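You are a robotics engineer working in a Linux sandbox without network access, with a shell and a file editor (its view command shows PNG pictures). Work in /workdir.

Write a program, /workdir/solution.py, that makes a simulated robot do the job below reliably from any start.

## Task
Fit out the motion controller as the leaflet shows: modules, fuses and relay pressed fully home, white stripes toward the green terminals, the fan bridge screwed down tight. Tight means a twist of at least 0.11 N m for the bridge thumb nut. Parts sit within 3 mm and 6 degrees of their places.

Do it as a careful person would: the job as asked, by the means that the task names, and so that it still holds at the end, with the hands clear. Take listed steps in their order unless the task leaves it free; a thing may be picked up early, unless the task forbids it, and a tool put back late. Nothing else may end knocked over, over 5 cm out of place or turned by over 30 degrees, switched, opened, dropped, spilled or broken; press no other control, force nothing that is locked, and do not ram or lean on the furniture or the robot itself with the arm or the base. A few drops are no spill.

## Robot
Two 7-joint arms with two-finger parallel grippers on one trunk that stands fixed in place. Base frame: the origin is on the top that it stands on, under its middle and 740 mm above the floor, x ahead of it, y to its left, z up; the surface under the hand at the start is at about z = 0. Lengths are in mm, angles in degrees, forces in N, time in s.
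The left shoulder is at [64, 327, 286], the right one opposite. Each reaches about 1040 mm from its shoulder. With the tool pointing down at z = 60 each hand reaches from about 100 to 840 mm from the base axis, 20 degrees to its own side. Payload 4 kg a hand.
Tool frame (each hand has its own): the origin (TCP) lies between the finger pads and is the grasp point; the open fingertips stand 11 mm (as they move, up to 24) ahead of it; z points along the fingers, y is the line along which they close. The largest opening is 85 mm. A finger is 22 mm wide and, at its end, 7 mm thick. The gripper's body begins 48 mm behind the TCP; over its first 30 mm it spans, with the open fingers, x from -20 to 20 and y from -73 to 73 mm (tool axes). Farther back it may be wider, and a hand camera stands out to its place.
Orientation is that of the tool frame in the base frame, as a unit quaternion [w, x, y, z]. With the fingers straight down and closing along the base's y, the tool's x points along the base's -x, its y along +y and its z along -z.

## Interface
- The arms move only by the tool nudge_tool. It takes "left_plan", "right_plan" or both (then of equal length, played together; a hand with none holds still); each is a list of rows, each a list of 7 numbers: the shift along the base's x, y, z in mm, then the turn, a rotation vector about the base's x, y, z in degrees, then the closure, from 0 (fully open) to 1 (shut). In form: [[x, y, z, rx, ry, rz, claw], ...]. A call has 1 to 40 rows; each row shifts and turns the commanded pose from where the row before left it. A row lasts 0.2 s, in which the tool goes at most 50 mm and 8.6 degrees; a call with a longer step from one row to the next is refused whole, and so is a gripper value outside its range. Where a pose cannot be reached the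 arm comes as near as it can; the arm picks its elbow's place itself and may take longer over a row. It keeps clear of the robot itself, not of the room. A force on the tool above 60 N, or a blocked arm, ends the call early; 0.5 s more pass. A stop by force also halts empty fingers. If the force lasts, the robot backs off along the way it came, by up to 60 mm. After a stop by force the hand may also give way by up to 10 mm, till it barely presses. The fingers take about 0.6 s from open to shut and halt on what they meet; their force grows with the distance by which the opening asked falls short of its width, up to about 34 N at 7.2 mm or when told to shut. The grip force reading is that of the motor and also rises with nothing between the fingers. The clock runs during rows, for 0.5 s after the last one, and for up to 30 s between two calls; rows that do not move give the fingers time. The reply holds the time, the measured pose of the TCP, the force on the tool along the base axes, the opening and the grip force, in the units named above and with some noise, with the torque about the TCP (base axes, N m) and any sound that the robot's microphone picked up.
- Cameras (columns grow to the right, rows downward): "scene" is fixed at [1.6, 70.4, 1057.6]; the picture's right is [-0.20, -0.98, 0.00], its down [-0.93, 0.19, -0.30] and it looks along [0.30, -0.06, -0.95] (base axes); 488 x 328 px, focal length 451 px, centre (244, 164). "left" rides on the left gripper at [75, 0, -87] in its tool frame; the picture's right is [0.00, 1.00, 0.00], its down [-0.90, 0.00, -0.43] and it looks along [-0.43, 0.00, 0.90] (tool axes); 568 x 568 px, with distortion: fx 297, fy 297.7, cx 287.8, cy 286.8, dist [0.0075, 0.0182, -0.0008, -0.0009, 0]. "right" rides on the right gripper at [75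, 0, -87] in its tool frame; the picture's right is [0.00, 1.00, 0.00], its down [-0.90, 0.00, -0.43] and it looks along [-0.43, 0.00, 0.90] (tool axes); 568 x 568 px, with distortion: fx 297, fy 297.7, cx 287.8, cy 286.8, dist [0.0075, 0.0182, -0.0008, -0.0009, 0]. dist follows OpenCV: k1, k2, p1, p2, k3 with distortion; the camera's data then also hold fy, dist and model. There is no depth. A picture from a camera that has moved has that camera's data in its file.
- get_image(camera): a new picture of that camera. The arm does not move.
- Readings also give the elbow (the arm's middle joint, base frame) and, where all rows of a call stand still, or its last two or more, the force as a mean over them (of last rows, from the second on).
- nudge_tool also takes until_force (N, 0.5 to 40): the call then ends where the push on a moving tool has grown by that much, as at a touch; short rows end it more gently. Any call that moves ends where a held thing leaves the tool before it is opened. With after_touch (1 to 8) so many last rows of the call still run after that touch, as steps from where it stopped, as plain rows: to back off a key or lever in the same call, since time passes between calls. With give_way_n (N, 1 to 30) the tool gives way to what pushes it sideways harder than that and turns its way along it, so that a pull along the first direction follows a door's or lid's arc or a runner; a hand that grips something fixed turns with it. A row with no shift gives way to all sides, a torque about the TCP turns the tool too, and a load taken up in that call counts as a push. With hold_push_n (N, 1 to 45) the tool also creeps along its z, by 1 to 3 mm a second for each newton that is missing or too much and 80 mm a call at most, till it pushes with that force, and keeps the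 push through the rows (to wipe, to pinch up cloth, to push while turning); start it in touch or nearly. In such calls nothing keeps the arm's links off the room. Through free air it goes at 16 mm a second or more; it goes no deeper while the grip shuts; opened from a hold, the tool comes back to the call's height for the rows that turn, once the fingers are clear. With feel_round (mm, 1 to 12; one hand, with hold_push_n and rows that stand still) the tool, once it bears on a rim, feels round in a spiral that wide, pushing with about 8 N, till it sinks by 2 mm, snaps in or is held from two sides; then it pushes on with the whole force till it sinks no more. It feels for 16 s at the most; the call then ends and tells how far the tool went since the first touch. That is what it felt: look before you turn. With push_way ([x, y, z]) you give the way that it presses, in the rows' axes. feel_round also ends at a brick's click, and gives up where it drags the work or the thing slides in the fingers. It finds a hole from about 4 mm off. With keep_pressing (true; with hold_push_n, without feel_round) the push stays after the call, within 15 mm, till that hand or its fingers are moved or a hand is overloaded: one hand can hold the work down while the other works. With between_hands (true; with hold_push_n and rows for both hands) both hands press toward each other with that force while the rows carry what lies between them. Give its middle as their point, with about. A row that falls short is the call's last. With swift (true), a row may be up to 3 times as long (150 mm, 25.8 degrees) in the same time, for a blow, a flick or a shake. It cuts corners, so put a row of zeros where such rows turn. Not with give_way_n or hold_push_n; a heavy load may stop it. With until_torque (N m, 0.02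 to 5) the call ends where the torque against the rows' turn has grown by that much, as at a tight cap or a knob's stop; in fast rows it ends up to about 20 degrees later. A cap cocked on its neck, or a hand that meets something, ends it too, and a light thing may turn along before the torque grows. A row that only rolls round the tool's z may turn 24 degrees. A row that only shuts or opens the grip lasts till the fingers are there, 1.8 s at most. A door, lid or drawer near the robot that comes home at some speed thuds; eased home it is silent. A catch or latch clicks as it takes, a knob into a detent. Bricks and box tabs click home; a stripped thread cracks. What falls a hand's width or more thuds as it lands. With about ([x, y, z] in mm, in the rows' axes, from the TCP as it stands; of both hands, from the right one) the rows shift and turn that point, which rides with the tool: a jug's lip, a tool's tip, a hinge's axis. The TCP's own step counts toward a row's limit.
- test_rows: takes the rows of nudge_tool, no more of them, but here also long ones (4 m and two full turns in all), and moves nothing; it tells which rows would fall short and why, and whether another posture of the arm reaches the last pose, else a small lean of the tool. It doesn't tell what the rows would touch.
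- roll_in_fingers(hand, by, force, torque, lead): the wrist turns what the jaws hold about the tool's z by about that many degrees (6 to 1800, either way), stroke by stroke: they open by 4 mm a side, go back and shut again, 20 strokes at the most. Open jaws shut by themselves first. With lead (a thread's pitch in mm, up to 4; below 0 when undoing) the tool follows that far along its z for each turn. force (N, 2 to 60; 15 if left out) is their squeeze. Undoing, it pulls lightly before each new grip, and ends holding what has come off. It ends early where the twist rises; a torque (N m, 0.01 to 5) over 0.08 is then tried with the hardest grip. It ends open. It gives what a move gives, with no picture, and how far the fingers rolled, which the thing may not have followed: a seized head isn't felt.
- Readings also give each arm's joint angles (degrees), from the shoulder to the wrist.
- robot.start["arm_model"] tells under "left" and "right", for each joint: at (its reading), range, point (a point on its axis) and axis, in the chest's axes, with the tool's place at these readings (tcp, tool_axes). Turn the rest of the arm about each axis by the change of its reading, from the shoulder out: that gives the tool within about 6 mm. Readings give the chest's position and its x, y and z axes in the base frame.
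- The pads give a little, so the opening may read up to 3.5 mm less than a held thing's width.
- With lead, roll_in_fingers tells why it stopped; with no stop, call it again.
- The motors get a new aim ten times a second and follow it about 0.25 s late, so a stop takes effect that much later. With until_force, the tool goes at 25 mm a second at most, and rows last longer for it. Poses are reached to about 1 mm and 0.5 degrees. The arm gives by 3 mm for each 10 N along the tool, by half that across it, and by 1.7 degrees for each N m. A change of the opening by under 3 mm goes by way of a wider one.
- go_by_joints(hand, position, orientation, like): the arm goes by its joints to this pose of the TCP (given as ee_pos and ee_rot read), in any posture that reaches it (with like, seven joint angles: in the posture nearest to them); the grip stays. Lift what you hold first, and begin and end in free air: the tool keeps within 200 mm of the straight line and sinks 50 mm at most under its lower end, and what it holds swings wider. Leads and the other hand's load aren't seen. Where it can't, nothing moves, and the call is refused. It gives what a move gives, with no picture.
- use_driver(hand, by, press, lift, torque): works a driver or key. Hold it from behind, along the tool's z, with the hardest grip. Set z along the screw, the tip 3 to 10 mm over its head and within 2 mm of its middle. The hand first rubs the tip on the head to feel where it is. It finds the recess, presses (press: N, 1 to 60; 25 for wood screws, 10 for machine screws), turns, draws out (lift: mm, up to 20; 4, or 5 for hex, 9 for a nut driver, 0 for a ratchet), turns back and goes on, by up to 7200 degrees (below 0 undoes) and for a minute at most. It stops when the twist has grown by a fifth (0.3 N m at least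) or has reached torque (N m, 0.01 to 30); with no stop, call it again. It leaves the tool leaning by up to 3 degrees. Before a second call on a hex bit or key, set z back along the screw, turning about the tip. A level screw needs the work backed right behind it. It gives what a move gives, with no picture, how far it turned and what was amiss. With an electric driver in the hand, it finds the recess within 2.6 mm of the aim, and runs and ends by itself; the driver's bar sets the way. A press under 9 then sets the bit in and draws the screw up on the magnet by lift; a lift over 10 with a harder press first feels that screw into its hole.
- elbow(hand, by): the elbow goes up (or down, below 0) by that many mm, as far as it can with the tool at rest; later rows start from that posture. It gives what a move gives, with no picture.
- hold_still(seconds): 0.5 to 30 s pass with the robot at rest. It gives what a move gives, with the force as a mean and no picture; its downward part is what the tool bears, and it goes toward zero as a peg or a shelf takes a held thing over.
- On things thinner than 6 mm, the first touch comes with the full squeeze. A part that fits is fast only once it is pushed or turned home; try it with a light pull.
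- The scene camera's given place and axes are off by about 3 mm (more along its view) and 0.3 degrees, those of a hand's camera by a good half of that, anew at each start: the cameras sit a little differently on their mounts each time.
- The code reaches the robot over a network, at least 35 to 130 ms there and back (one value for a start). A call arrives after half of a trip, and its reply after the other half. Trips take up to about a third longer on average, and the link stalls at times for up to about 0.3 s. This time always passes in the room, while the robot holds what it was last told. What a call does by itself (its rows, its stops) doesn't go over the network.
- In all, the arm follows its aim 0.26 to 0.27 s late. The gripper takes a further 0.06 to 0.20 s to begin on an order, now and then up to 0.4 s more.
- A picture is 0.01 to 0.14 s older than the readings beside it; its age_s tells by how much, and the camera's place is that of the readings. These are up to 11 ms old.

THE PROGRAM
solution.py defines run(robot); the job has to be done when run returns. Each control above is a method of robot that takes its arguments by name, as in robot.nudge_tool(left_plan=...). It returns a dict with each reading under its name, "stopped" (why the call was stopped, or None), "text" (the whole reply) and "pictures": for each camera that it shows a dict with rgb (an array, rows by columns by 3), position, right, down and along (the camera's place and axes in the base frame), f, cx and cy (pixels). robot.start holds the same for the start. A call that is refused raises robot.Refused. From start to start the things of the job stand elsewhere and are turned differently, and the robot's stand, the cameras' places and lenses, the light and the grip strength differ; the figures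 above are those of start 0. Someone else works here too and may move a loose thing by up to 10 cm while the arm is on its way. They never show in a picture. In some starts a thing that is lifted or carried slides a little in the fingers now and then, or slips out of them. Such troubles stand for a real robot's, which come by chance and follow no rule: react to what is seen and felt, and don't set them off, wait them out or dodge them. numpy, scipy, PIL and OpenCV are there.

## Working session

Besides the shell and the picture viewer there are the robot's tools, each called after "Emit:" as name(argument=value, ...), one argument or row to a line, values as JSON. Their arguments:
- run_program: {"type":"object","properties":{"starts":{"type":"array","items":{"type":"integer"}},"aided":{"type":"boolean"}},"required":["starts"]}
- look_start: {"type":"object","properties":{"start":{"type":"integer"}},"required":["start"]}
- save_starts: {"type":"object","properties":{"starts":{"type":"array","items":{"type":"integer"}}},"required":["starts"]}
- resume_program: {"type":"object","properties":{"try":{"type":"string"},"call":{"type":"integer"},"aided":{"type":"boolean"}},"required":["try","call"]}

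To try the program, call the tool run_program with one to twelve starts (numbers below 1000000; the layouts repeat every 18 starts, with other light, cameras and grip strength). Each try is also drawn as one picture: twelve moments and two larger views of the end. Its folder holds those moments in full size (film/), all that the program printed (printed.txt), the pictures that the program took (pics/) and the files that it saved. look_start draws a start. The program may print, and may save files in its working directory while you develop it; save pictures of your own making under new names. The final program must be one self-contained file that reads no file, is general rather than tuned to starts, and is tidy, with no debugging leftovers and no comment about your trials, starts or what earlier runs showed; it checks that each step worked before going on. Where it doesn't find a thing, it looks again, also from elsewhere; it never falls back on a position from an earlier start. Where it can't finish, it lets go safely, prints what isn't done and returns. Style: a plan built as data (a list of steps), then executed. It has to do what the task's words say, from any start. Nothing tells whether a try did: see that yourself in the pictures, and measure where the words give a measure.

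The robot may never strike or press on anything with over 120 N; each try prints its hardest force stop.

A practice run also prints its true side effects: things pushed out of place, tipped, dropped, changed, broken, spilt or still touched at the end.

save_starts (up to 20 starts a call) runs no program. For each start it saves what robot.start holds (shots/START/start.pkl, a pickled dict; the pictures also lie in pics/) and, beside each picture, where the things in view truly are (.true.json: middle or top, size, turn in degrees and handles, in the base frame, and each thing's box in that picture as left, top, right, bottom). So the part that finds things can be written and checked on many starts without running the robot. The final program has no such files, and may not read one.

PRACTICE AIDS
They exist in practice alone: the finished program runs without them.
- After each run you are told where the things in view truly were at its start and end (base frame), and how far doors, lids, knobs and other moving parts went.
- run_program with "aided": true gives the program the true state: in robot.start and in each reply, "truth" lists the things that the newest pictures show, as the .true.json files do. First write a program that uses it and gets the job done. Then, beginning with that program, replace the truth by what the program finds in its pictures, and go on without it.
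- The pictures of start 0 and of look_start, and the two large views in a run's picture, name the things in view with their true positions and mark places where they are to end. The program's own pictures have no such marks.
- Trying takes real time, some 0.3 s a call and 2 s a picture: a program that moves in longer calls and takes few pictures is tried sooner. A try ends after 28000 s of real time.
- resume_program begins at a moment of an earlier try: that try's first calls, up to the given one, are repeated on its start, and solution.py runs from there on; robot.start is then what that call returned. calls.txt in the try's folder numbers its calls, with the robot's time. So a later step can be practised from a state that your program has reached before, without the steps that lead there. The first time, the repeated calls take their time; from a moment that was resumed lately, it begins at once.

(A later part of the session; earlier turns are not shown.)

Emit:
run_program(
  starts=[54,55,60,61,62,63,65,66,68,69,70,71],
  aided=true,
)

```text
start 54: the program ran to its end; ended at 1618 s after 840 calls; force stops 0; side effects: none; picture: runs/030_start54/film.png
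truly, at the start (base frame, mm): motion controller middle [303.0, 44.0, 29.0], turned -177.0 degrees; brass spacer middle [466.0, 53.0, 15.0], turned -88.0 degrees; brass spacer middle [418.0, -168.0, 23.0], turned -166.0 degrees; fan bridge middle [388.0, -303.0, 12.0], turned -148.0 degrees; red driver module middle [347.0, 171.0, 11.0], turned -174.0 degrees; purple driver module middle [445.0, 103.0, 11.0], turned -149.0 degrees; red driver module middle [459.0, 173.0, 11.0], turned -95.0 degrees; purple driver module middle [178.0, 371.0, 11.0], turned 111.0 degrees; purple driver module middle [466.0, 14.0, 11.0], turned 164.0 degrees; blue fuse middle [366.0, 246.0, 11.0], turned -56.0 degrees; yellow fuse middle [410.0, 435.0, 3.0], turned 139.0 degrees; relay middle [227.0, 429.0, 15.0], turned -58.0 degrees; processor module middle [467.0, 271.0, 10.0], turned 165.0 degrees; radio module middle [237.0, 145.0, 10.0], turned 73.0 degrees; bridge thumb nut middle [201.0, -78.0, 8.0], turned 173.0 degrees; bridge thumb nut middle [333.0, -81.0, 10.0], turned -20.0 degrees
truly, at the end (base frame, mm): motion controller middle [303.0, 44.0, 29.0], turned -178.0 degrees; brass spacer middle [212.0, 12.0, 27.0], turned 134.0 degrees; fan bridge middle [304.0, 16.0, 49.0], turned -178.0 degrees; red driver module middle [368.0, 19.0, 25.0], turned -178.0 degrees; purple driver module middle [336.0, 18.0, 25.0], turned -178.0 degrees; red driver module middle [304.0, 16.0, 25.0], turned -177.0 degrees; purple driver module middle [240.0, 13.0, 25.0], turned -177.0 degrees; purple driver module middle [272.0, 15.0, 25.0], turned -178.0 degrees; blue fuse middle [380.0, 61.0, 24.0], turned 2.0 degrees; yellow fuse middle [379.0, 93.0, 24.0], turned 2.0 degrees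; relay middle [337.0, 77.0, 30.0], turned -177.0 degrees; processor module middle [287.0, 75.0, 24.0], turned -178.0 degrees; radio module middle [235.0, 74.0, 24.0], turned -177.0 degrees; bridge thumb nut middle [396.0, 20.0, 54.0], turned 173.0 degrees; bridge thumb nut middle [212.0, 12.0, 55.0], turned -103.0 degrees
Fitted: red driver (axis 1 socket)
Fitted: purple driver (axis 2 socket)
Fitted: red driver (axis 3 socket)
Fitted: purple driver (axis 4 socket)
Fitted: purple driver (axis 5 socket)
Fitted: blue fuse (15 A socket)
Fitted: yellow fuse (20 A socket)
Fitted: relay (relay socket)
Fitted: radio (radio socket)
processor (processor socket): it slipped out of the fingers
processor (processor socket): the fingers met something
Fitted: processor (processor socket)
Fitted: spacer (first stud)
Fitted: spacer (second stud)
Fitted: fan bridge (both studs)
Fitted: thumb nut (first stud)
thumb nut (second stud): it is not seen to be home
Fitted: thumb nut (second stud)
The controller is fitted out.

start 55: the program ran to its end; ended at 1706 s after 849 calls; force stops 0; side effects: none; picture: runs/030_start55/film.png
truly, at the start (base frame, mm): motion controller middle [376.0, -154.0, 29.0], turned -110.0 degrees; brass spacer middle [225.0, -285.0, 15.0], turned 42.0 degrees; brass spacer middle [231.0, -167.0, 15.0], turned -16.0 degrees; fan bridge middle [434.0, -469.0, 15.0], turned 43.0 degrees; red driver module middle [471.0, 52.0, 11.0], turned 63.0 degrees; purple driver module middle [271.0, 248.0, 10.0], turned -164.0 degrees; red driver module middle [167.0, -155.0, 11.0], turned -28.0 degrees; purple driver module middle [217.0, -40.0, 11.0], turned 135.0 degrees; purple driver module middle [221.0, 111.0, 11.0], turned 143.0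 degrees; blue fuse middle [310.0, 152.0, 11.0], turned -73.0 degrees; yellow fuse middle [446.0, 6.0, 3.0], turned -147.0 degrees; relay middle [222.0, -101.0, 15.0], turned -150.0 degrees; processor module middle [408.0, 206.0, 13.0], turned 134.0 degrees; radio module middle [227.0, 175.0, 10.0], turned 168.0 degrees; bridge thumb nut middle [194.0, -403.0, 8.0], turned 25.0 degrees; bridge thumb nut middle [182.0, -227.0, 8.0], turned 18.0 degrees
truly, at the end (base frame, mm): motion controller middle [375.0, -154.0, 29.0], turned -111.0 degrees; fan bridge middle [402.0, -164.0, 49.0], turned -111.0 degrees; blue fuse middle [390.0, -76.0, 24.0], turned 69.0 degrees; yellow fuse middle [360.0, -65.0, 24.0], turned -111.0 degrees; relay middle [358.0, -109.0, 30.0], turned -111.0 degrees; processor module middle [341.0, -156.0, 24.0], turned -111.0 degrees; radio module middle [322.0, -205.0, 24.0], turned -111.0 degrees; bridge thumb nut middle [434.0, -78.0, 54.0], turned 70.0 degrees; bridge thumb nut middle [369.0, -250.0, 54.0], turned -130.0 degrees
Fitted: red driver (axis 1 socket)
Fitted: purple driver (axis 2 socket)
Fitted: red driver (axis 3 socket)
Fitted: purple driver (axis 4 socket)
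Fitted: purple driver (axis 5 socket)
Fitted: blue fuse (15 A socket)
Fitted: yellow fuse (20 A socket)
Fitted: relay (relay socket)
Fitted: radio (radio socket)
Fitted: processor (processor socket)
Fitted: spacer (first stud)
Fitted: spacer (second stud)
Fitted: fan bridge (both studs)
thumb nut (first stud): it slipped out of the fingers
Fitted: thumb nut (first stud)
Fitted: thumb nut (second stud)
The controller is fitted out.

start 60: the program ran to its end; ended at 1794 s after 839 calls; force stops 0; side effects: none; picture: runs/030_start60/film.png
truly, at the start (base frame, mm): motion controller middle [255.0, -138.0, 29.0], turned -174.0 degrees; brass spacer middle [421.0, -260.0, 15.0], turned 106.0 degrees; brass spacer middle [470.0, -188.0, 15.0], turned -128.0 degrees; fan bridge middle [348.0, -415.0, 24.0], turned 0.0 degrees; red driver module middle [218.0, 174.0, 11.0], turned 143.0 degrees; purple driver module middle [465.0, -12.0, 10.0], turned 173.0 degrees; red driver module middle [200.0, -277.0, 11.0], turned -93.0 degrees; purple driver module middle [445.0, -42.0, 11.0], turned -51.0 degrees; purple driver module middle [312.0, -6.0, 19.0], turned -5.0 degrees; blue fuse middle [182.0, 105.0, 3.0], turned 46.0 degrees; yellow fuse middle [384.0, 103.0, 21.0], turned 87.0 degrees; relay middle [364.0, 157.0, 23.0], turned -84.0 degrees; processor module middle [208.0, -6.0, 10.0], turned 108.0 degrees; radio module middle [171.0, 59.0, 10.0], turned -30.0 degrees; bridge thumb nut middle [361.0, -539.0, 8.0], turned -80.0 degrees; bridge thumb nut middle [457.0, -279.0, 8.0], turned -94.0 degrees
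truly, at the end (base frame, mm): motion controller middle [255.0, -138.0, 29.0], turned -174.0 degrees; brass spacer middle [349.0, -156.0, 27.0], turned 87.0 degrees; brass spacer middle [166.0, -175.0, 27.0], turned 180.0 degrees; fan bridge middle [257.0, -166.0, 49.0], turned 6.0 degrees; red driver module middle [321.0, -159.0, 25.0], turned -174.0 degrees; purple driver module middle [194.0, -172.0, 25.0], turned -174.0 degrees; red driver module middle [258.0, -165.0, 25.0], turned -174.0 degrees; purple driver module middle [226.0, -169.0, 25.0], turned -174.0 degrees; purple driver module middle [290.0, -162.0, 25.0], turned -174.0 degrees; blue fuse middle [331.0, -116.0, 24.0], turned 6.0 degrees; yellow fuse middle [328.0, -84.0, 24.0], turned 6.0 degrees; relay middle [288.0, -102.0, 29.0], turned -174.0 degrees; processor module middle [238.0, -107.0, 24.0], turned -174.0 degrees; radio module middle [186.0, -113.0, 24.0], turned -174.0 degrees; bridge thumb nut middle [166.0, -175.0, 54.0], turned -58.0 degrees; bridge thumb nut middle [349.0, -156.0, 54.0], turned -132.0 degrees
Fitted: red driver (axis 1 socket)
Fitted: purple driver (axis 2 socket)
Fitted: red driver (axis 3 socket)
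Fitted: purple driver (axis 4 socket)
Fitted: purple driver (axis 5 socket)
Fitted: blue fuse (15 A socket)
yellow fuse (20 A socket): it is stuck in its holder, and the other hand can't get at the tray
yellow fuse (20 A socket): it is stuck in its holder, and the other hand can't get at the tray
yellow fuse (20 A socket): it is stuck in its holder, and the other hand can't get at the tray
Fitted: yellow fuse (20 A socket)
Fitted: relay (relay socket)
Fitted: radio (radio socket)
Fitted: processor (processor socket)
Fitted: spacer (first stud)
Fitted: spacer (second stud)
Fitted: fan bridge (both studs)
Fitted: thumb nut (first stud)
Fitted: thumb nut (second stud)
The controller is fitted out.

start 61: the program ran to its end; ended at 1541 s after 712 calls; force stops 0; side effects: none; picture: runs/030_start61/film.png
truly, at the start (base frame, mm): motion controller middle [288.0, 0.0, 29.0], turned -90.0 degrees; brass spacer middle [432.0, -272.0, 15.0], turned -92.0 degrees; fan bridge middle [298.0, -328.0, 14.0], turned 115.0 degrees; red driver module middle [404.0, 53.0, 11.0], turned -123.0 degrees; purple driver module middle [117.0, 94.0, 11.0], turned 157.0 degrees; red driver module middle [345.0, 150.0, 19.0], turned 73.0 degrees; purple driver module middle [418.0, 259.0, 11.0], turned 69.0 degrees; purple driver module middle [206.0, 368.0, 11.0], turned 73.0 degrees; blue fuse middle [185.0, -111.0, 3.0], turned -55.0 degrees; yellow fuse middle [142.0, 21.0, 3.0], turned 148.0 degrees; relay middle [388.0, 95.0, 15.0], turned -12.0 degrees; processor module middle [144.0, 214.0, 10.0], turned 63.0 degrees; radio module middle [414.0, 146.0, 10.0], turned -36.0 degrees; bridge thumb nut middle [158.0, 96.0, 8.0], turned -6.0 degrees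; bridge thumb nut middle [399.0, -22.0, 8.0], turned 176.0 degrees; controller leaflet middle [558.0, -71.0, 133.0], turned -88.0 degrees
truly, at the end (base frame, mm): motion controller middle [288.0, 2.0, 29.0], turned -90.0 degrees; brass spacer middle [315.0, 94.0, 27.0], turned -35.0 degrees; fan bridge middle [316.0, 2.0, 49.0], turned -90.0 degrees; red driver module middle [316.0, 66.0, 25.0], turned -89.0 degrees; purple driver module middle [316.0, 34.0, 25.0], turned -90.0 degrees; red driver module middle [316.0, 2.0, 25.0], turned -90.0 degrees; purple driver module middle [316.0, -30.0, 25.0], turned -89.0 degrees; purple driver module middle [317.0, -62.0, 25.0], turned -90.0 degrees; blue fuse middle [273.0, 79.0, 24.0], turned 90.0 degrees; yellow fuse middle [241.0, 80.0, 24.0], turned -90.0 degrees; relay middle [256.0, 38.0, 30.0], turned -89.0 degrees; processor module middle [256.0, -12.0, 24.0], turned -89.0 degrees; radio module middle [257.0, -65.0, 24.0], turned -90.0 degrees; bridge thumb nut middle [317.0, -90.0, 54.0], turned 24.0 degrees; bridge thumb nut middle [315.0, 94.0, 54.0], turned -176.0 degrees
Fitted: red driver (axis 1 socket)
Fitted: purple driver (axis 2 socket)
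Fitted: red driver (axis 3 socket)
Fitted: purple driver (axis 4 socket)
Fitted: purple driver (axis 5 socket)
Fitted: blue fuse (15 A socket)
Fitted: yellow fuse (20 A socket)
Fitted: relay (relay socket)
Fitted: radio (radio socket)
Fitted: processor (processor socket)
Fitted: spacer (first stud)
Fitted: spacer (second stud)
Fitted: fan bridge (both studs)
Fitted: thumb nut (first stud)
Fitted: thumb nut (second stud)
The controller is fitted out.

start 62: the program ran to its end; ended at 1725 s after 830 calls; force stops 0; side effects: none; picture: runs/030_start62/film.png
truly, at the start (base frame, mm): motion controller middle [378.0, -146.0, 29.0], turned 92.0 degrees; brass spacer middle [329.0, -520.0, 15.0], turned -126.0 degrees; brass spacer middle [469.0, -376.0, 15.0], turned -134.0 degrees; fan bridge middle [189.0, -385.0, 8.0], turned 96.0 degrees; red driver module middle [197.0, -12.0, 11.0], turned 90.0 degrees; purple driver module middle [231.0, 220.0, 11.0], turned 33.0 degrees; red driver module middle [459.0, 109.0, 8.0], turned 53.0 degrees; purple driver module middle [186.0, 50.0, 11.0], turned 79.0 degrees; purple driver module middle [223.0, -142.0, 11.0], turned 82.0 degrees; blue fuse middle [228.0, 28.0, 3.0], turned 98.0 degrees; yellow fuse middle [209.0, -75.0, 3.0], turned -94.0 degrees; relay middle [194.0, 131.0, 15.0], turned 116.0 degrees; processor module middle [352.0, 51.0, 21.0], turned -90.0 degrees; radio module middle [463.0, 80.0, 10.0], turned -117.0 degrees; bridge thumb nut middle [291.0, -437.0, 16.0], turned -112.0 degrees; bridge thumb nut middle [380.0, -437.0, 16.0], turned 145.0 degrees
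truly, at the end (base frame, mm): motion controller middle [378.0, -146.0, 29.0], turned 92.0 degrees; brass spacer middle [353.0, -239.0, 27.0], turned -98.0 degrees; fan bridge middle [350.0, -147.0, 49.0], turned -88.0 degrees; purple driver module middle [348.0, -83.0, 25.0], turned 92.0 degrees; purple driver module middle [351.0, -179.0, 25.0], turned 92.0 degrees; blue fuse middle [395.0, -224.0, 24.0], turned -88.0 degrees; yellow fuse middle [427.0, -223.0, 24.0], turned -88.0 degrees; relay middle [412.0, -181.0, 30.0], turned 92.0 degrees; processor module middle [410.0, -131.0, 24.0], turned 92.0 degrees; radio module middle [408.0, -79.0, 24.0], turned 92.0 degrees; bridge thumb nut middle [347.0, -55.0, 54.0], turned -63.0 degrees; bridge thumb nut middle [353.0, -239.0, 54.0], turned 74.0 degrees; green plug middle [153.0, 466.0, 7.0], turned -90.0 degrees; wiring chart middle [507.0, 730.0, 133.0], turned -90.0 degrees
Fitted: red driver (axis 1 socket)
Fitted: purple driver (axis 2 socket)
Fitted: red driver (axis 3 socket)
Fitted: purple driver (axis 4 socket)
Fitted: purple driver (axis 5 socket)
Fitted: blue fuse (15 A socket)
Fitted: yellow fuse (20 A socket)
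Fitted: relay (relay socket)
Fitted: radio (radio socket)
processor (processor socket): it slipped out of the fingers
Fitted: processor (processor socket)
Fitted: spacer (first stud)
Fitted: spacer (second stud)
Fitted: fan bridge (both studs)
Fitted: thumb nut (first stud)
Fitted: thumb nut (second stud)
The controller is fitted out.

start 63: the program ran to its end; ended at 1790 s after 916 calls; force stops 0; side effects: none; picture: runs/030_start63/film.png
truly, at the start (base frame, mm): motion controller middle [370.0, -185.0, 29.0], turned -180.0 degrees; fan bridge middle [353.0, -467.0, 15.0], turned 94.0 degrees; red driver module middle [458.0, 65.0, 11.0], turned 69.0 degrees; purple driver module middle [209.0, -96.0, 11.0], turned -59.0 degrees; red driver module middle [461.0, 1.0, 11.0], turned -62.0 degrees; purple driver module middle [258.0, 258.0, 8.0], turned 110.0 degrees; purple driver module middle [250.0, 148.0, 19.0], turned 153.0 degrees; blue fuse middle [475.0, 165.0, 3.0], turned -9.0 degrees; yellow fuse middle [413.0, -31.0, 3.0], turned -139.0 degrees; relay middle [371.0, 142.0, 24.0], turned 94.0 degrees; processor module middle [198.0, 105.0, 10.0], turned -51.0 degrees; radio module middle [280.0, 223.0, 10.0], turned 91.0 degrees; bridge thumb nut middle [200.0, -367.0, 8.0], turned -52.0 degrees; bridge thumb nut middle [449.0, -437.0, 16.0], turned 95.0 degrees; fan parts board middle [348.0, -375.0, 10.0], turned -90.0 degrees; controller leaflet middle [633.0, -119.0, 133.0], turned -90.0 degrees
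truly, at the end (base frame, mm): motion controller middle [368.0, -185.0, 29.0], turned -180.0 degrees; brass spacer middle [276.0, -213.0, 27.0], turned 175.0 degrees; brass spacer middle [460.0, -213.0, 27.0], turned 66.0 degrees; fan bridge middle [368.0, -213.0, 49.0], turned -180.0 degrees; red driver module middle [368.0, -213.0, 25.0], turned -180.0 degrees; purple driver module middle [400.0, -213.0, 25.0], turned -180.0 degrees; red driver module middle [432.0, -213.0, 25.0], turned 180.0 degrees; purple driver module middle [304.0, -213.0, 25.0], turned -180.0 degrees; purple driver module middle [336.0, -213.0, 25.0], turned -180.0 degrees; blue fuse middle [447.0, -171.0, 24.0], turned 0.0 degrees; yellow fuse middle [447.0, -139.0, 24.0], turned -180.0 degrees; relay middle [404.0, -153.0, 30.0], turned -180.0 degrees; processor module middle [354.0, -153.0, 24.0], turned 180.0 degrees; radio module middle [302.0, -153.0, 24.0], turned -180.0 degrees; bridge thumb nut middle [276.0, -213.0, 54.0], turned -121.0 degrees; bridge thumb nut middle [460.0, -213.0, 54.0], turned 119.0 degrees
Fitted: red driver (axis 1 socket)
Fitted: purple driver (axis 2 socket)
Fitted: red driver (axis 3 socket)
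Fitted: purple driver (axis 4 socket)
Fitted: purple driver (axis 5 socket)
Fitted: blue fuse (15 A socket)
Fitted: yellow fuse (20 A socket)
relay (relay socket): it slipped out of the fingers
Fitted: relay (relay socket)
Fitted: radio (radio socket)
Fitted: processor (processor socket)
spacer (first stud): it is not seen to be home
Fitted: spacer (first stud)
Fitted: spacer (second stud)
Fitted: fan bridge (both studs)
Fitted: thumb nut (first stud)
Fitted: thumb nut (second stud)
The controller is fitted out.

start 65: the program ran to its end; ended at 1548 s after 752 calls; force stops 0; side effects: none; picture: runs/030_start65/film.png
truly, at the start (base frame, mm): motion controller middle [298.0, -15.0, 29.0], turned -95.0 degrees; brass spacer middle [391.0, -150.0, 23.0], turned 86.0 degrees; brass spacer middle [321.0, -209.0, 23.0], turned -101.0 degrees; fan bridge middle [308.0, -352.0, 13.0], turned -116.0 degrees; red driver module middle [351.0, 383.0, 11.0], turned 1.0 degrees; purple driver module middle [200.0, 353.0, 11.0], turned 164.0 degrees; red driver module middle [152.0, -154.0, 11.0], turned 15.0 degrees; purple driver module middle [356.0, 312.0, 19.0], turned 134.0 degrees; purple driver module middle [158.0, 47.0, 11.0], turned -142.0 degrees; blue fuse middle [379.0, 257.0, 10.0], turned 103.0 degrees; yellow fuse middle [364.0, 151.0, 11.0], turned -52.0 degrees; relay middle [257.0, 149.0, 23.0], turned -128.0 degrees; processor module middle [404.0, 353.0, 10.0], turned 15.0 degrees; radio module middle [245.0, 386.0, 10.0], turned 134.0 degrees; bridge thumb nut middle [406.0, 11.0, 8.0], turned 122.0 degrees; bridge thumb nut middle [407.0, -46.0, 8.0], turned -171.0 degrees
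truly, at the end (base frame, mm): motion controller middle [297.0, -15.0, 29.0], turned -95.0 degrees; brass spacer middle [318.0, -109.0, 27.0], turned -71.0 degrees; fan bridge middle [326.0, -17.0, 49.0], turned -95.0 degrees; red driver module middle [331.0, 46.0, 25.0], turned -95.0 degrees; purple driver module middle [323.0, -49.0, 25.0], turned -95.0 degrees; blue fuse middle [290.0, 64.0, 24.0], turned 85.0 degrees; yellow fuse middle [258.0, 66.0, 24.0], turned -95.0 degrees; relay middle [268.0, 24.0, 30.0], turned -95.0 degrees; processor module middle [265.0, -26.0, 24.0], turned -95.0 degrees; radio module middle [260.0, -78.0, 24.0], turned -95.0 degrees; bridge thumb nut middle [333.0, 74.0, 54.0], turned 122.0 degrees; bridge thumb nut middle [318.0, -109.0, 54.0], turned -180.0 degrees; green plug middle [103.0, 616.0, 7.0], turned -90.0 degrees
Fitted: red driver (axis 1 socket)
Fitted: purple driver (axis 2 socket)
Fitted: red driver (axis 3 socket)
Fitted: purple driver (axis 4 socket)
Fitted: purple driver (axis 5 socket)
Fitted: blue fuse (15 A socket)
Fitted: yellow fuse (20 A socket)
Fitted: relay (relay socket)
Fitted: radio (radio socket)
Fitted: processor (processor socket)
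spacer (first stud): it is not seen to be home
Fitted: spacer (first stud)
spacer (second stud): it is not seen to be home
Fitted: spacer (second stud)
Fitted: fan bridge (both studs)
Fitted: thumb nut (first stud)
Fitted: thumb nut (second stud)
The controller is fitted out.

start 66: the program ran to its end; ended at 1767 s after 868 calls; force stops 0; side effects: none; picture: runs/030_start66/film.png
truly, at the start (base frame, mm): motion controller middle [338.0, -100.0, 29.0], turned -90.0 degrees; brass spacer middle [209.0, -373.0, 15.0], turned 130.0 degrees; brass spacer middle [218.0, -184.0, 15.0], turned -16.0 degrees; fan bridge middle [391.0, -469.0, 13.0], turned 146.0 degrees; red driver module middle [435.0, 11.0, 11.0], turned -148.0 degrees; purple driver module middle [308.0, 285.0, 11.0], turned -9.0 degrees; red driver module middle [193.0, -30.0, 11.0], turned 121.0 degrees; purple driver module middle [435.0, -93.0, 11.0], turned 148.0 degrees; purple driver module middle [212.0, 68.0, 10.0], turned -41.0 degrees; blue fuse middle [376.0, 231.0, 11.0], turned 80.0 degrees; yellow fuse middle [268.0, 257.0, 3.0], turned 117.0 degrees; relay middle [202.0, 142.0, 12.0], turned -165.0 degrees; processor module middle [357.0, 160.0, 18.0], turned 166.0 degrees; radio module middle [289.0, 45.0, 18.0], turned 164.0 degrees; bridge thumb nut middle [263.0, -421.0, 16.0], turned -1.0 degrees; bridge thumb nut middle [407.0, -317.0, 16.0], turned -153.0 degrees
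truly, at the end (base frame, mm): motion controller middle [339.0, -101.0, 29.0], turned -90.0 degrees; brass spacer middle [366.0, -193.0, 27.0], turned -172.0 degrees; fan bridge middle [367.0, -101.0, 49.0], turned -90.0 degrees; red driver module middle [367.0, -37.0, 25.0], turned -91.0 degrees; purple driver module middle [367.0, -133.0, 25.0], turned -91.0 degrees; purple driver module middle [367.0, -165.0, 25.0], turned -90.0 degrees; relay middle [306.0, -64.0, 30.0], turned -90.0 degrees; processor module middle [307.0, -114.0, 24.0], turned -90.0 degrees; radio module middle [307.0, -166.0, 24.0], turned -90.0 degrees; bridge thumb nut middle [366.0, -193.0, 54.0], turned -31.0 degrees; bridge thumb nut middle [367.0, -9.0, 54.0], turned -101.0 degrees; green plug middle [153.0, 516.0, 7.0], turned -90.0 degrees
Fitted: red driver (axis 1 socket)
Fitted: purple driver (axis 2 socket)
Fitted: red driver (axis 3 socket)
Fitted: purple driver (axis 4 socket)
Fitted: purple driver (axis 5 socket)
Fitted: blue fuse (15 A socket)
yellow fuse (20 A socket): the fingers shut to 0 mm, which doesn't fit the part
Fitted: yellow fuse (20 A socket)
relay (relay socket): it slipped out of the fingers
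Fitted: relay (relay socket)
Fitted: radio (radio socket)
Fitted: processor (processor socket)
Fitted: spacer (first stud)
Fitted: spacer (second stud)
Fitted: fan bridge (both studs)
Fitted: thumb nut (first stud)
thumb nut (second stud): the fingers met something
Fitted: thumb nut (second stud)
The controller is fitted out.

start 68: the program ran to its end; ended at 1774 s after 904 calls; force stops 0; side effects: none; picture: runs/030_start68/film.png
truly, at the start (base frame, mm): motion controller middle [338.0, -150.0, 29.0], turned -90.0 degrees; brass spacer middle [229.0, -270.0, 15.0], turned -109.0 degrees; brass spacer middle [472.0, -512.0, 15.0], turned -53.0 degrees; fan bridge middle [242.0, -459.0, 13.0], turned 139.0 degrees; red driver module middle [249.0, 102.0, 19.0], turned -167.0 degrees; purple driver module middle [248.0, 222.0, 11.0], turned -115.0 degrees; red driver module middle [178.0, 160.0, 11.0], turned -93.0 degrees; purple driver module middle [350.0, 44.0, 19.0], turned 25.0 degrees; purple driver module middle [469.0, -185.0, 11.0], turned -38.0 degrees; blue fuse middle [196.0, -45.0, 3.0], turned -87.0 degrees; yellow fuse middle [406.0, 230.0, 3.0], turned 6.0 degrees; relay middle [309.0, -26.0, 12.0], turned -7.0 degrees; processor module middle [449.0, 136.0, 13.0], turned 13.0 degrees; radio module middle [407.0, -9.0, 18.0], turned 27.0 degrees; bridge thumb nut middle [214.0, -173.0, 8.0], turned -44.0 degrees; bridge thumb nut middle [475.0, -66.0, 8.0], turned -85.0 degrees
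truly, at the end (base frame, mm): motion controller middle [337.0, -149.0, 29.0], turned -90.0 degrees; brass spacer middle [365.0, -57.0, 27.0], turned -121.0 degrees; brass spacer middle [366.0, -241.0, 27.0], turned -20.0 degrees; fan bridge middle [365.0, -149.0, 49.0], turned -90.0 degrees; red driver module middle [366.0, -85.0, 25.0], turned -90.0 degrees; purple driver module middle [366.0, -213.0, 25.0], turned -90.0 degrees; purple driver module middle [366.0, -181.0, 25.0], turned -90.0 degrees; purple driver module middle [366.0, -117.0, 25.0], turned -90.0 degrees; blue fuse middle [323.0, -71.0, 24.0], turned -90.0 degrees; yellow fuse middle [291.0, -72.0, 24.0], turned 90.0 degrees; relay middle [305.0, -113.0, 30.0], turned -90.0 degrees; processor module middle [306.0, -163.0, 24.0], turned -90.0 degrees; radio module middle [306.0, -215.0, 24.0], turned -90.0 degrees; bridge thumb nut middle [366.0, -241.0, 54.0], turned -21.0 degrees; bridge thumb nut middle [365.0, -57.0, 54.0], turned 147.0 degrees; green plug middle [153.0, 466.0, 7.0], turned -90.0 degrees
Fitted: red driver (axis 1 socket)
Fitted: purple driver (axis 2 socket)
Fitted: red driver (axis 3 socket)
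Fitted: purple driver (axis 4 socket)
Fitted: purple driver (axis 5 socket)
Fitted: blue fuse (15 A socket)
Fitted: yellow fuse (20 A socket)
Fitted: relay (relay socket)
Fitted: radio (radio socket)
Fitted: processor (processor socket)
Fitted: spacer (first stud)
spacer (second stud): it slipped out of the fingers
Fitted: spacer (second stud)
Fitted: fan bridge (both studs)
Fitted: thumb nut (first stud)
Fitted: thumb nut (second stud)
The controller is fitted out.

start 69: the program ran to its end; ended at 1992 s after 1094 calls; force stops 0; side effects: none; picture: runs/030_start69/film.png
truly, at the start (base frame, mm): motion controller middle [331.0, -253.0, 29.0], turned 83.0 degrees; brass spacer middle [301.0, -560.0, 23.0], turned -69.0 degrees; brass spacer middle [371.0, -615.0, 15.0], turned 140.0 degrees; fan bridge middle [257.0, -452.0, 16.0], turned -179.0 degrees; red driver module middle [218.0, 118.0, 11.0], turned -35.0 degrees; purple driver module middle [202.0, -348.0, 11.0], turned -132.0 degrees; red driver module middle [452.0, -204.0, 11.0], turned 136.0 degrees; purple driver module middle [445.0, 89.0, 11.0], turned 170.0 degrees; purple driver module middle [448.0, -74.0, 11.0], turned -142.0 degrees; blue fuse middle [228.0, -88.0, 3.0], turned 178.0 degrees; yellow fuse middle [194.0, -118.0, 3.0], turned 139.0 degrees; relay middle [170.0, -37.0, 15.0], turned -178.0 degrees; processor module middle [205.0, 20.0, 10.0], turned 143.0 degrees; radio module middle [480.0, -6.0, 10.0], turned 126.0 degrees; bridge thumb nut middle [189.0, -266.0, 8.0], turned -33.0 degrees; bridge thumb nut middle [200.0, -203.0, 8.0], turned 106.0 degrees
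truly, at the end (base frame, mm): motion controller middle [331.0, -253.0, 29.0], turned 83.0 degrees; brass spacer middle [293.0, -342.0, 27.0], turned 106.0 degrees; fan bridge middle [303.0, -250.0, 49.0], turned 83.0 degrees; purple driver module middle [311.0, -187.0, 25.0], turned 83.0 degrees; purple driver module middle [300.0, -282.0, 25.0], turned 83.0 degrees; blue fuse middle [336.0, -332.0, 24.0], turned -97.0 degrees; yellow fuse middle [368.0, -337.0, 24.0], turned 83.0 degrees; relay middle [359.0, -293.0, 30.0], turned 83.0 degrees; processor module middle [365.0, -243.0, 24.0], turned 84.0 degrees; radio module middle [371.0, -192.0, 24.0], turned 83.0 degrees; bridge thumb nut middle [314.0, -159.0, 54.0], turned -52.0 degrees; bridge thumb nut middle [293.0, -342.0, 54.0], turned 107.0 degrees; fan parts board middle [363.0, -481.0, 10.0], turned -93.0 degrees
Fitted: red driver (axis 1 socket)
Fitted: purple driver (axis 2 socket)
red driver (axis 3 socket): it slipped out of the fingers
Fitted: red driver (axis 3 socket)
Fitted: purple driver (axis 4 socket)
Fitted: purple driver (axis 5 socket)
Fitted: blue fuse (15 A socket)
Fitted: yellow fuse (20 A socket)
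Fitted: relay (relay socket)
Fitted: radio (radio socket)
Fitted: processor (processor socket)
spacer (first stud): it slipped out of the fingers
Fitted: spacer (first stud)
spacer (second stud): it is not seen to be home
Fitted: spacer (second stud)
fan bridge (both studs): it slipped out of the fingers
Fitted: fan bridge (both studs)
Fitted: thumb nut (first stud)
Fitted: thumb nut (second stud)
The controller is fitted out.

start 70: the program ran to its end; ended at 2094 s after 1057 calls; force stops 0; side effects: none; picture: runs/030_start70/film.png
truly, at the start (base frame, mm): motion controller middle [230.0, 97.0, 29.0], turned -148.0 degrees; brass spacer middle [391.0, -117.0, 23.0], turned -33.0 degrees; brass spacer middle [378.0, -6.0, 15.0], turned -99.0 degrees; fan bridge middle [328.0, -250.0, 8.0], turned -5.0 degrees; red driver module middle [266.0, 460.0, 11.0], turned 123.0 degrees; purple driver module middle [250.0, 401.0, 19.0], turned -5.0 degrees; red driver module middle [422.0, 152.0, 11.0], turned 120.0 degrees; purple driver module middle [353.0, 424.0, 19.0], turned 79.0 degrees; purple driver module middle [337.0, 499.0, 11.0], turned -93.0 degrees; blue fuse middle [377.0, 74.0, 3.0], turned 77.0 degrees; yellow fuse middle [300.0, 486.0, 3.0], turned 79.0 degrees; relay middle [150.0, 405.0, 12.0], turned -7.0 degrees; processor module middle [408.0, 256.0, 10.0], turned -80.0 degrees; radio module middle [412.0, 388.0, 10.0], turned -41.0 degrees; bridge thumb nut middle [153.0, -173.0, 8.0], turned -84.0 degrees; bridge thumb nut middle [106.0, -86.0, 8.0], turned -11.0 degrees
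truly, at the end (base frame, mm): motion controller middle [228.0, 97.0, 29.0], turned -148.0 degrees; brass spacer middle [165.0, 25.0, 27.0], turned 25.0 degrees; fan bridge middle [243.0, 73.0, 49.0], turned 32.0 degrees; purple driver module middle [189.0, 39.0, 25.0], turned -148.0 degrees; red driver module middle [298.0, 106.0, 25.0], turned -148.0 degrees; relay middle [242.0, 143.0, 29.0], turned -148.0 degrees; processor module middle [200.0, 117.0, 24.0], turned -148.0 degrees; radio module middle [156.0, 89.0, 24.0], turned -148.0 degrees; bridge thumb nut middle [165.0, 25.0, 54.0], turned -91.0 degrees; bridge thumb nut middle [321.0, 121.0, 54.0], turned 19.0 degrees
Fitted: red driver (axis 1 socket)
purple driver (axis 2 socket): it slipped out of the fingers
purple driver (axis 2 socket): it did not snap into its socket
Fitted: purple driver (axis 2 socket)
Fitted: red driver (axis 3 socket)
Fitted: purple driver (axis 4 socket)
Fitted: purple driver (axis 5 socket)
blue fuse (15 A socket): it slipped out of the fingers
blue fuse (15 A socket): the fingers shut to 0 mm, which doesn't fit the part
Fitted: blue fuse (15 A socket)
yellow fuse (20 A socket): the arm found no way there
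Fitted: yellow fuse (20 A socket)
Fitted: relay (relay socket)
Fitted: radio (radio socket)
Fitted: processor (processor socket)
spacer (first stud): it did not slide down
Fitted: spacer (first stud)
Fitted: spacer (second stud)
Fitted: fan bridge (both studs)
Fitted: thumb nut (first stud)
Fitted: thumb nut (second stud)
The controller is fitted out.

start 71: the program ran to its end; ended at 1508 s after 742 calls; force stops 0; side effects: none; picture: runs/030_start71/film.png
truly, at the start (base frame, mm): motion controller middle [342.0, -47.0, 29.0], turned -89.0 degrees; brass spacer middle [470.0, -206.0, 15.0], turned -42.0 degrees; brass spacer middle [450.0, -149.0, 15.0], turned -65.0 degrees; fan bridge middle [411.0, -371.0, 18.0], turned -144.0 degrees; red driver module middle [181.0, 201.0, 11.0], turned 48.0 degrees; purple driver module middle [248.0, 343.0, 11.0], turned 15.0 degrees; red driver module middle [454.0, -20.0, 11.0], turned 177.0 degrees; purple driver module middle [393.0, 314.0, 8.0], turned 81.0 degrees; purple driver module middle [460.0, -67.0, 11.0], turned -178.0 degrees; blue fuse middle [463.0, 182.0, 3.0], turned 155.0 degrees; yellow fuse middle [421.0, 216.0, 11.0], turned 120.0 degrees; relay middle [333.0, 366.0, 15.0], turned -89.0 degrees; processor module middle [220.0, 43.0, 10.0], turned 97.0 degrees; radio module middle [238.0, -20.0, 10.0], turned -15.0 degrees; bridge thumb nut middle [435.0, -195.0, 16.0], turned 25.0 degrees; bridge thumb nut middle [200.0, -155.0, 8.0], turned -105.0 degrees
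truly, at the end (base frame, mm): motion controller middle [342.0, -47.0, 29.0], turned -89.0 degrees; brass spacer middle [372.0, -138.0, 27.0], turned 34.0 degrees; brass spacer middle [369.0, 46.0, 27.0], turned 22.0 degrees; fan bridge middle [370.0, -47.0, 49.0], turned -89.0 degrees; purple driver module middle [371.0, -78.0, 25.0], turned -89.0 degrees; red driver module middle [369.0, 18.0, 25.0], turned -89.0 degrees; purple driver module middle [371.0, -110.0, 25.0], turned -89.0 degrees; purple driver module middle [370.0, -14.0, 25.0], turned -89.0 degrees; blue fuse middle [327.0, 31.0, 24.0], turned 91.0 degrees; relay middle [310.0, -11.0, 29.0], turned -89.0 degrees; processor module middle [310.0, -61.0, 24.0], turned -89.0 degrees; radio module middle [311.0, -113.0, 24.0], turned -89.0 degrees; bridge thumb nut middle [368.0, 46.0, 54.0], turned -8.0 degrees; bridge thumb nut middle [372.0, -138.0, 54.0], turned -62.0 degrees
Fitted: red driver (axis 1 socket)
Fitted: purple driver (axis 2 socket)
red driver (axis 3 socket): it slipped out of the fingers
Fitted: red driver (axis 3 socket)
Fitted: purple driver (axis 4 socket)
Fitted: purple driver (axis 5 socket)
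Fitted: blue fuse (15 A socket)
Fitted: yellow fuse (20 A socket)
Fitted: relay (relay socket)
Fitted: radio (radio socket)
Fitted: processor (processor socket)
Fitted: spacer (first stud)
Fitted: spacer (second stud)
Fitted: fan bridge (both studs)
Fitted: thumb nut (first stud)
Fitted: thumb nut (second stud)
The controller is fitted out.
```

```bash
cd /workdir; cp -r src tmp/src_030; tail -75 runs/030_start54/log.txt | cut -c1-230; echo; grep -h "weigh" runs/030_*/log.txt | awk '{a=-$5; b=-$6; print (a>b?a:b)}' | sort -n | uniq -c
```

```text
 775   1230    . nudge r {'until_force': 4} [200.7 -77.4  29.7] F [-1.4  0.5  0.8] w 29.6  
 776   1231    . nudge r  [200.7 -77.4  29.8] F [-0.3 -0.2  0. ] w 21.4  
 777   1232    . nudge r {'until_force': 5} [200.7 -78.   40. ] F [ 0.5  0.3 -0.9] w 21.4  
 778   1235    . weigh 0.02 -0.08
 779   1236    . nudge r  [200.8 -77.8  70.7] F [ 0.3  0.5 -0.3] w 21.4  
 781   1239    . nudge r  [398.1  20.7 114.3] F [-0.5  0.3 -0.4] w 21.4  
 781   1239 glide True False [1.8 0.4] [ 22.3  42.4 -38.9  93.2  30.9  55.5  -9.4]
 782   1241    . nudge r {'until_force': 5} [396.9  20.6  99.1] F [0.7 0.  0.5] w 21.4  
 783   1241 in hand [-0.3  0.2  0.3  0.1  0.4  0. ] [396.9  20.1  77.1] T1 yaw153 | err [-0.1  0.1  0.1] true T0 yaw-164.0
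 783   1241 board [-0.  -0.2  0.1] a0.92
 784   1242    . nudge r  [397.1  21.6  91.1] F [-0.6 -0.1  0.7] w 21.4  
 785   1244    . nudge r {'until_force': 4} [396.6  21.1  80.4] F [0.1 0.4 0.9] w 21.4 ['stopped in row 6 (right hand): the force on the tool changed by as muc'] 
 785   1244 lowered [-0.   0.2  4.7]
 786   1306    . roll_ r {'by': 1300} [396.5  20.5  79.1] F [ 0.7 -0.9 -0.4] w 32.7 ['fingers rolled: 940.0', 'strokes: 6'] 
 787   1377    . roll_ r {'by': 1300} [397.6  20.4  77.4] F [-0.1 -0.6 -0.7] w 32.7 ['fingers rolled: 900.0', 'strokes: 6'] 
 788   1416    . roll_ r {'by': 1300} [397.   20.1  76.8] F [ 0.3 -0.2  0.1] w 32.7 ['fingers rolled: 321.0', 'strokes: 4', 'stopped: the twist at the wrist rose to the torque asked for'] 
 788   1416 release [-0.1 -0.2  1.2]
 789   1418    . nudge r  [397.   20.1  76.8] F [ 0.3 -0.2  0.2] w 29.5  
 790   1419    . nudge r  [397.6  20.5 141.9] F [-0.3 -0.6 -0.6] w 29.5  
 791   1421    . nudge r  [397.6  20.5 141.8] F [ 0.1 -0.4 -0.2] w 84.9  
 792   1421 board [ 0.1 -0.3 -0.3] a0.94
 792   1421 seen thumb nut [ 0.1  0.1  0.5 -1.2  0.2 -0.3] q2.1 a0.00
 792   1421 ===== thumb nut (second stud) 282 MB real 1542 cpu 129
 794   1425    . nudge r  [ 364.9 -361.4   73.5] F [ 1.  -0.4 -0.2] w 84.9  
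 795   1426    . go_by r  [ 365.4 -362.7   73.5] F [0.6 1.  0.1] w 84.9  1s
 795   1426 glide True False [0.6 0.2] [-13.7  25.2  -9.4 130.3   9.4  25.3  -3.3]
 798   1429    . nudge r  [ 320.3 -408.9   73. ] F [0.  0.5 0. ] w 84.9  
 799   1430    . go_by r  [ 321.  -407.4   72.9] F [-1.   0.6  0.4] w 84.9  1s
 799   1430 glide True False [0.4 0.5] [ -5.2  22.2  15.1 137.2 -16.1  22.  -55.5]
 802   1436    . nudge r  [ 320.4 -319.    73.1] F [0.4 0.3 0.3] w 84.9  
 803   1437    . go_by r  [ 321.  -317.5   73.2] F [ 0.1 -0.7 -0.2] w 84.9  1s
 803   1437 glide True False [0.3 0.2] [-22.5  25.2 -32.  137.7  33.5  24.2  51.7]
 804   1437 locate thumb nut q1.9 a0.86 [ 320.7 -363.     8. ] T0 yaw-26 | err [-0.3  0.   0. ] true T0 yaw67.0 1s
 804   1437 leg right last c42+26 tilts 0,0 w16-23 o29.0 grasp [-0.  -0.  29.9] 0s
 805   1443    . go_by r  [ 320.6 -362.8  119.7] F [ 0.   0.6 -0.5] w 84.9  6s
 805   1443 swing  [-62.9  41.7 -83.1 133.3  53.6  55.3 -21.9]
 806   1443 seen thumb nut [ 0.2  0.2 -0.   0.   0.   0. ] q1.9 a0.00
 807   1444    . nudge r  [ 320.6 -362.7  119.6] F [-0.3 -0.7  0.3] w 29.1  
 808   1445    . nudge r  [ 320.2 -363.    66. ] F [ 0.5 -0.3  0.8] w 29.1  
 809   1448    . nudge r {'until_force': 4} [ 320.8 -362.7   29.2] F [-0.1 -0.1  0.2] w 29.1  
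 810   1449    . nudge r  [ 320.8 -362.8   29.2] F [ 0.2  0.4 -0.8] w 22.2  
 811   1450    . nudge r {'until_force': 5} [ 320.5 -362.4   39.6] F [-0.3  0.   0.1] w 22.2  
 812   1453    . weigh -0.06 0.05
 813   1455    . nudge r  [ 321.4 -362.7   69.7] F [ 0.1  0.3 -0.2] w 22.2  
 815   1458    . nudge r  [211.9  10.7 113.9] F [-0.6  0.1 -0.6] w 20.9  
 815   1458 glide True False [1.7 0.2] [  57.8   25.3  -10.6  116.1    7.2   39.2 -130.3]
 816   1460    . nudge r {'until_force': 5} [212.1  11.4  98.8] F [-0.4 -0.6 -0.3] w 20.9  
 817   1460 in hand [-0.8  0.1 -2.6  0.1  4.2 -0.1] [211.6  12.   80.2] T4 yaw33 | err [-0.4  1.  -1.8] true T1 yaw-11.0
 817   1460 board [-0.2  0.5  0.3] a0.95
 818   1461    . nudge r  [214.1   9.7  88.1] F [0.1 0.  0.2] w 20.9  
 819   1463    . nudge r {'until_force': 4} [213.9  10.9  75.4] F [-1.1  0.4  0.2] w 20.9 ['stopped in row 6 (right hand): the force on the tool changed by as muc'] 
 819   1463 lowered [0.4 0.5 3.3]
 820   1523    . roll_ r {'by': 1300} [213.   11.3  72.3] F [-0.2 -0.7  0.3] w 32.4 ['fingers rolled: 810.0', 'strokes: 6'] 
 821   1591    . roll_ r {'by': 1300} [212.3  11.7  71.3] F [ 0.1 -0.4 -0.3] w 33.0 ['fingers rolled: 678.0', 'strokes: 6', 'stopped: the twist at the wrist rose to the torque asked for'] 
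 821   1591 release [ 0.1  2.  -4.3]
 822   1593    . nudge r  [212.3  11.6  71.3] F [-1.1 -0.2  0.1] w 28.8  
 823   1594    . nudge r  [215.4  10.  136. ] F [-0.1 -0.9  1. ] w 28.8  
 824   1596    . nudge r  [215.4  10.  135.8] F [-0.1  0.  -0.3] w 85.2  
 825   1596 board [-0.5 -0.2 -0. ] a0.91
 825   1596 seen thumb nut [-0.1  0.1  2.  -1.2 -0.3 -0.2] q2.2 a0.00
 825   1596 FAIL in advance : it is not seen to be home
 825   1596 ===== thumb nut (second stud) 282 MB real 1755 cpu 132
 827   1599    . nudge r  [234.4 -25.3 117.1] F [-0.5  1.2  0.2] w 85.2  
 828   1599    . go_by r  [234.5 -25.6 118.1] F [-0.1  0.7  0.2] w 85.2  1s
 828   1599 glide True False [0.4 0.3] [  79.7   23.    25.8  120.8  -15.7   39.3 -103.3]
 831   1603    . nudge r  [251.8  35.9 117.7] F [-0.3 -0.2  0.5] w 85.2  
 832   1604    . go_by r  [250.6  36.4 117.8] F [-0.3 -0.9  0.1] w 85.2  1s
 832   1604 glide True False [0.5 0.2] [ 62.5  28.2   0.2 108.7  -0.1  43.3 -32.3]
 835   1609    . nudge r  [198.9 -59.6 123.1] F [-0.3  0.2 -0.5] w 85.2  
 836   1609    . go_by r  [198.9 -59.6 123. ] F [-0.2  0.5  0.5] w 85.2  1s
 836   1609 glide True False [0.3 0.4] [ 34.3  20.7 -35.5 127.1  19.9  37.2  65.9]
 837   1609 locate thumb nut q2.3 a0.88 [212.1  12.4  55.2] T0 yaw96 | err [0.1 0.4 0.2] true T0 yaw-103.0 1s
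 839   1617    . nudge r  [ 198.6 -599.5  389.9] F [ 0.2 -0.6 -0.1] w 85.2  
 840   1618    . go_by r  [ 199.8 -600.3  390. ] F [ 0.4 -0.6  0.1] w 85.2  1s
 840   1618 glide True False [0.4 0.3] [-19.5  -3.4  41.   93.8   2.2  88.6  90.4]

      1 -0.14
      1 -0.13
      1 -0.12
      1 -0.11
      1 -0.09
      1 -0.08
      1 -0.07
      2 -0.06
      2 -0.05
      6 -0.04
      5 -0.03
      2 -0.02
      2 -0.01
      5 0
      4 0.01
      7 0.02
      5 0.03
     13 0.04
      9 0.05
     10 0.06
     10 0.07
     10 0.08
      7 0.09
     12 0.1
      8 0.11
     14 0.12
      6 0.13
      7 0.14
      4 0.15
     18 0.16
      7 0.17
      9 0.18
      3 0.19
      2 0.2
      8 0.21
      5 0.22
      2 0.23
      5 0.24
      6 0.25
      8 0.26
      3 0.28
      5 0.29
      2 0.3
      1 0.32
      1 0.33
      2 0.34
      4 0.36
      1 0.37
      1 0.38
      1 0.39
      1 0.4
      1 0.41
      1 0.42
      1 0.44
      1 0.45
      1 0.46
      2 0.5
      1 0.52
      1 0.57
      1 0.58
      1 0.6
      1 1.9
      1 1.97
      1 2
      1 2.06
      1 2.09
      1 14.46
      1 15.77
```

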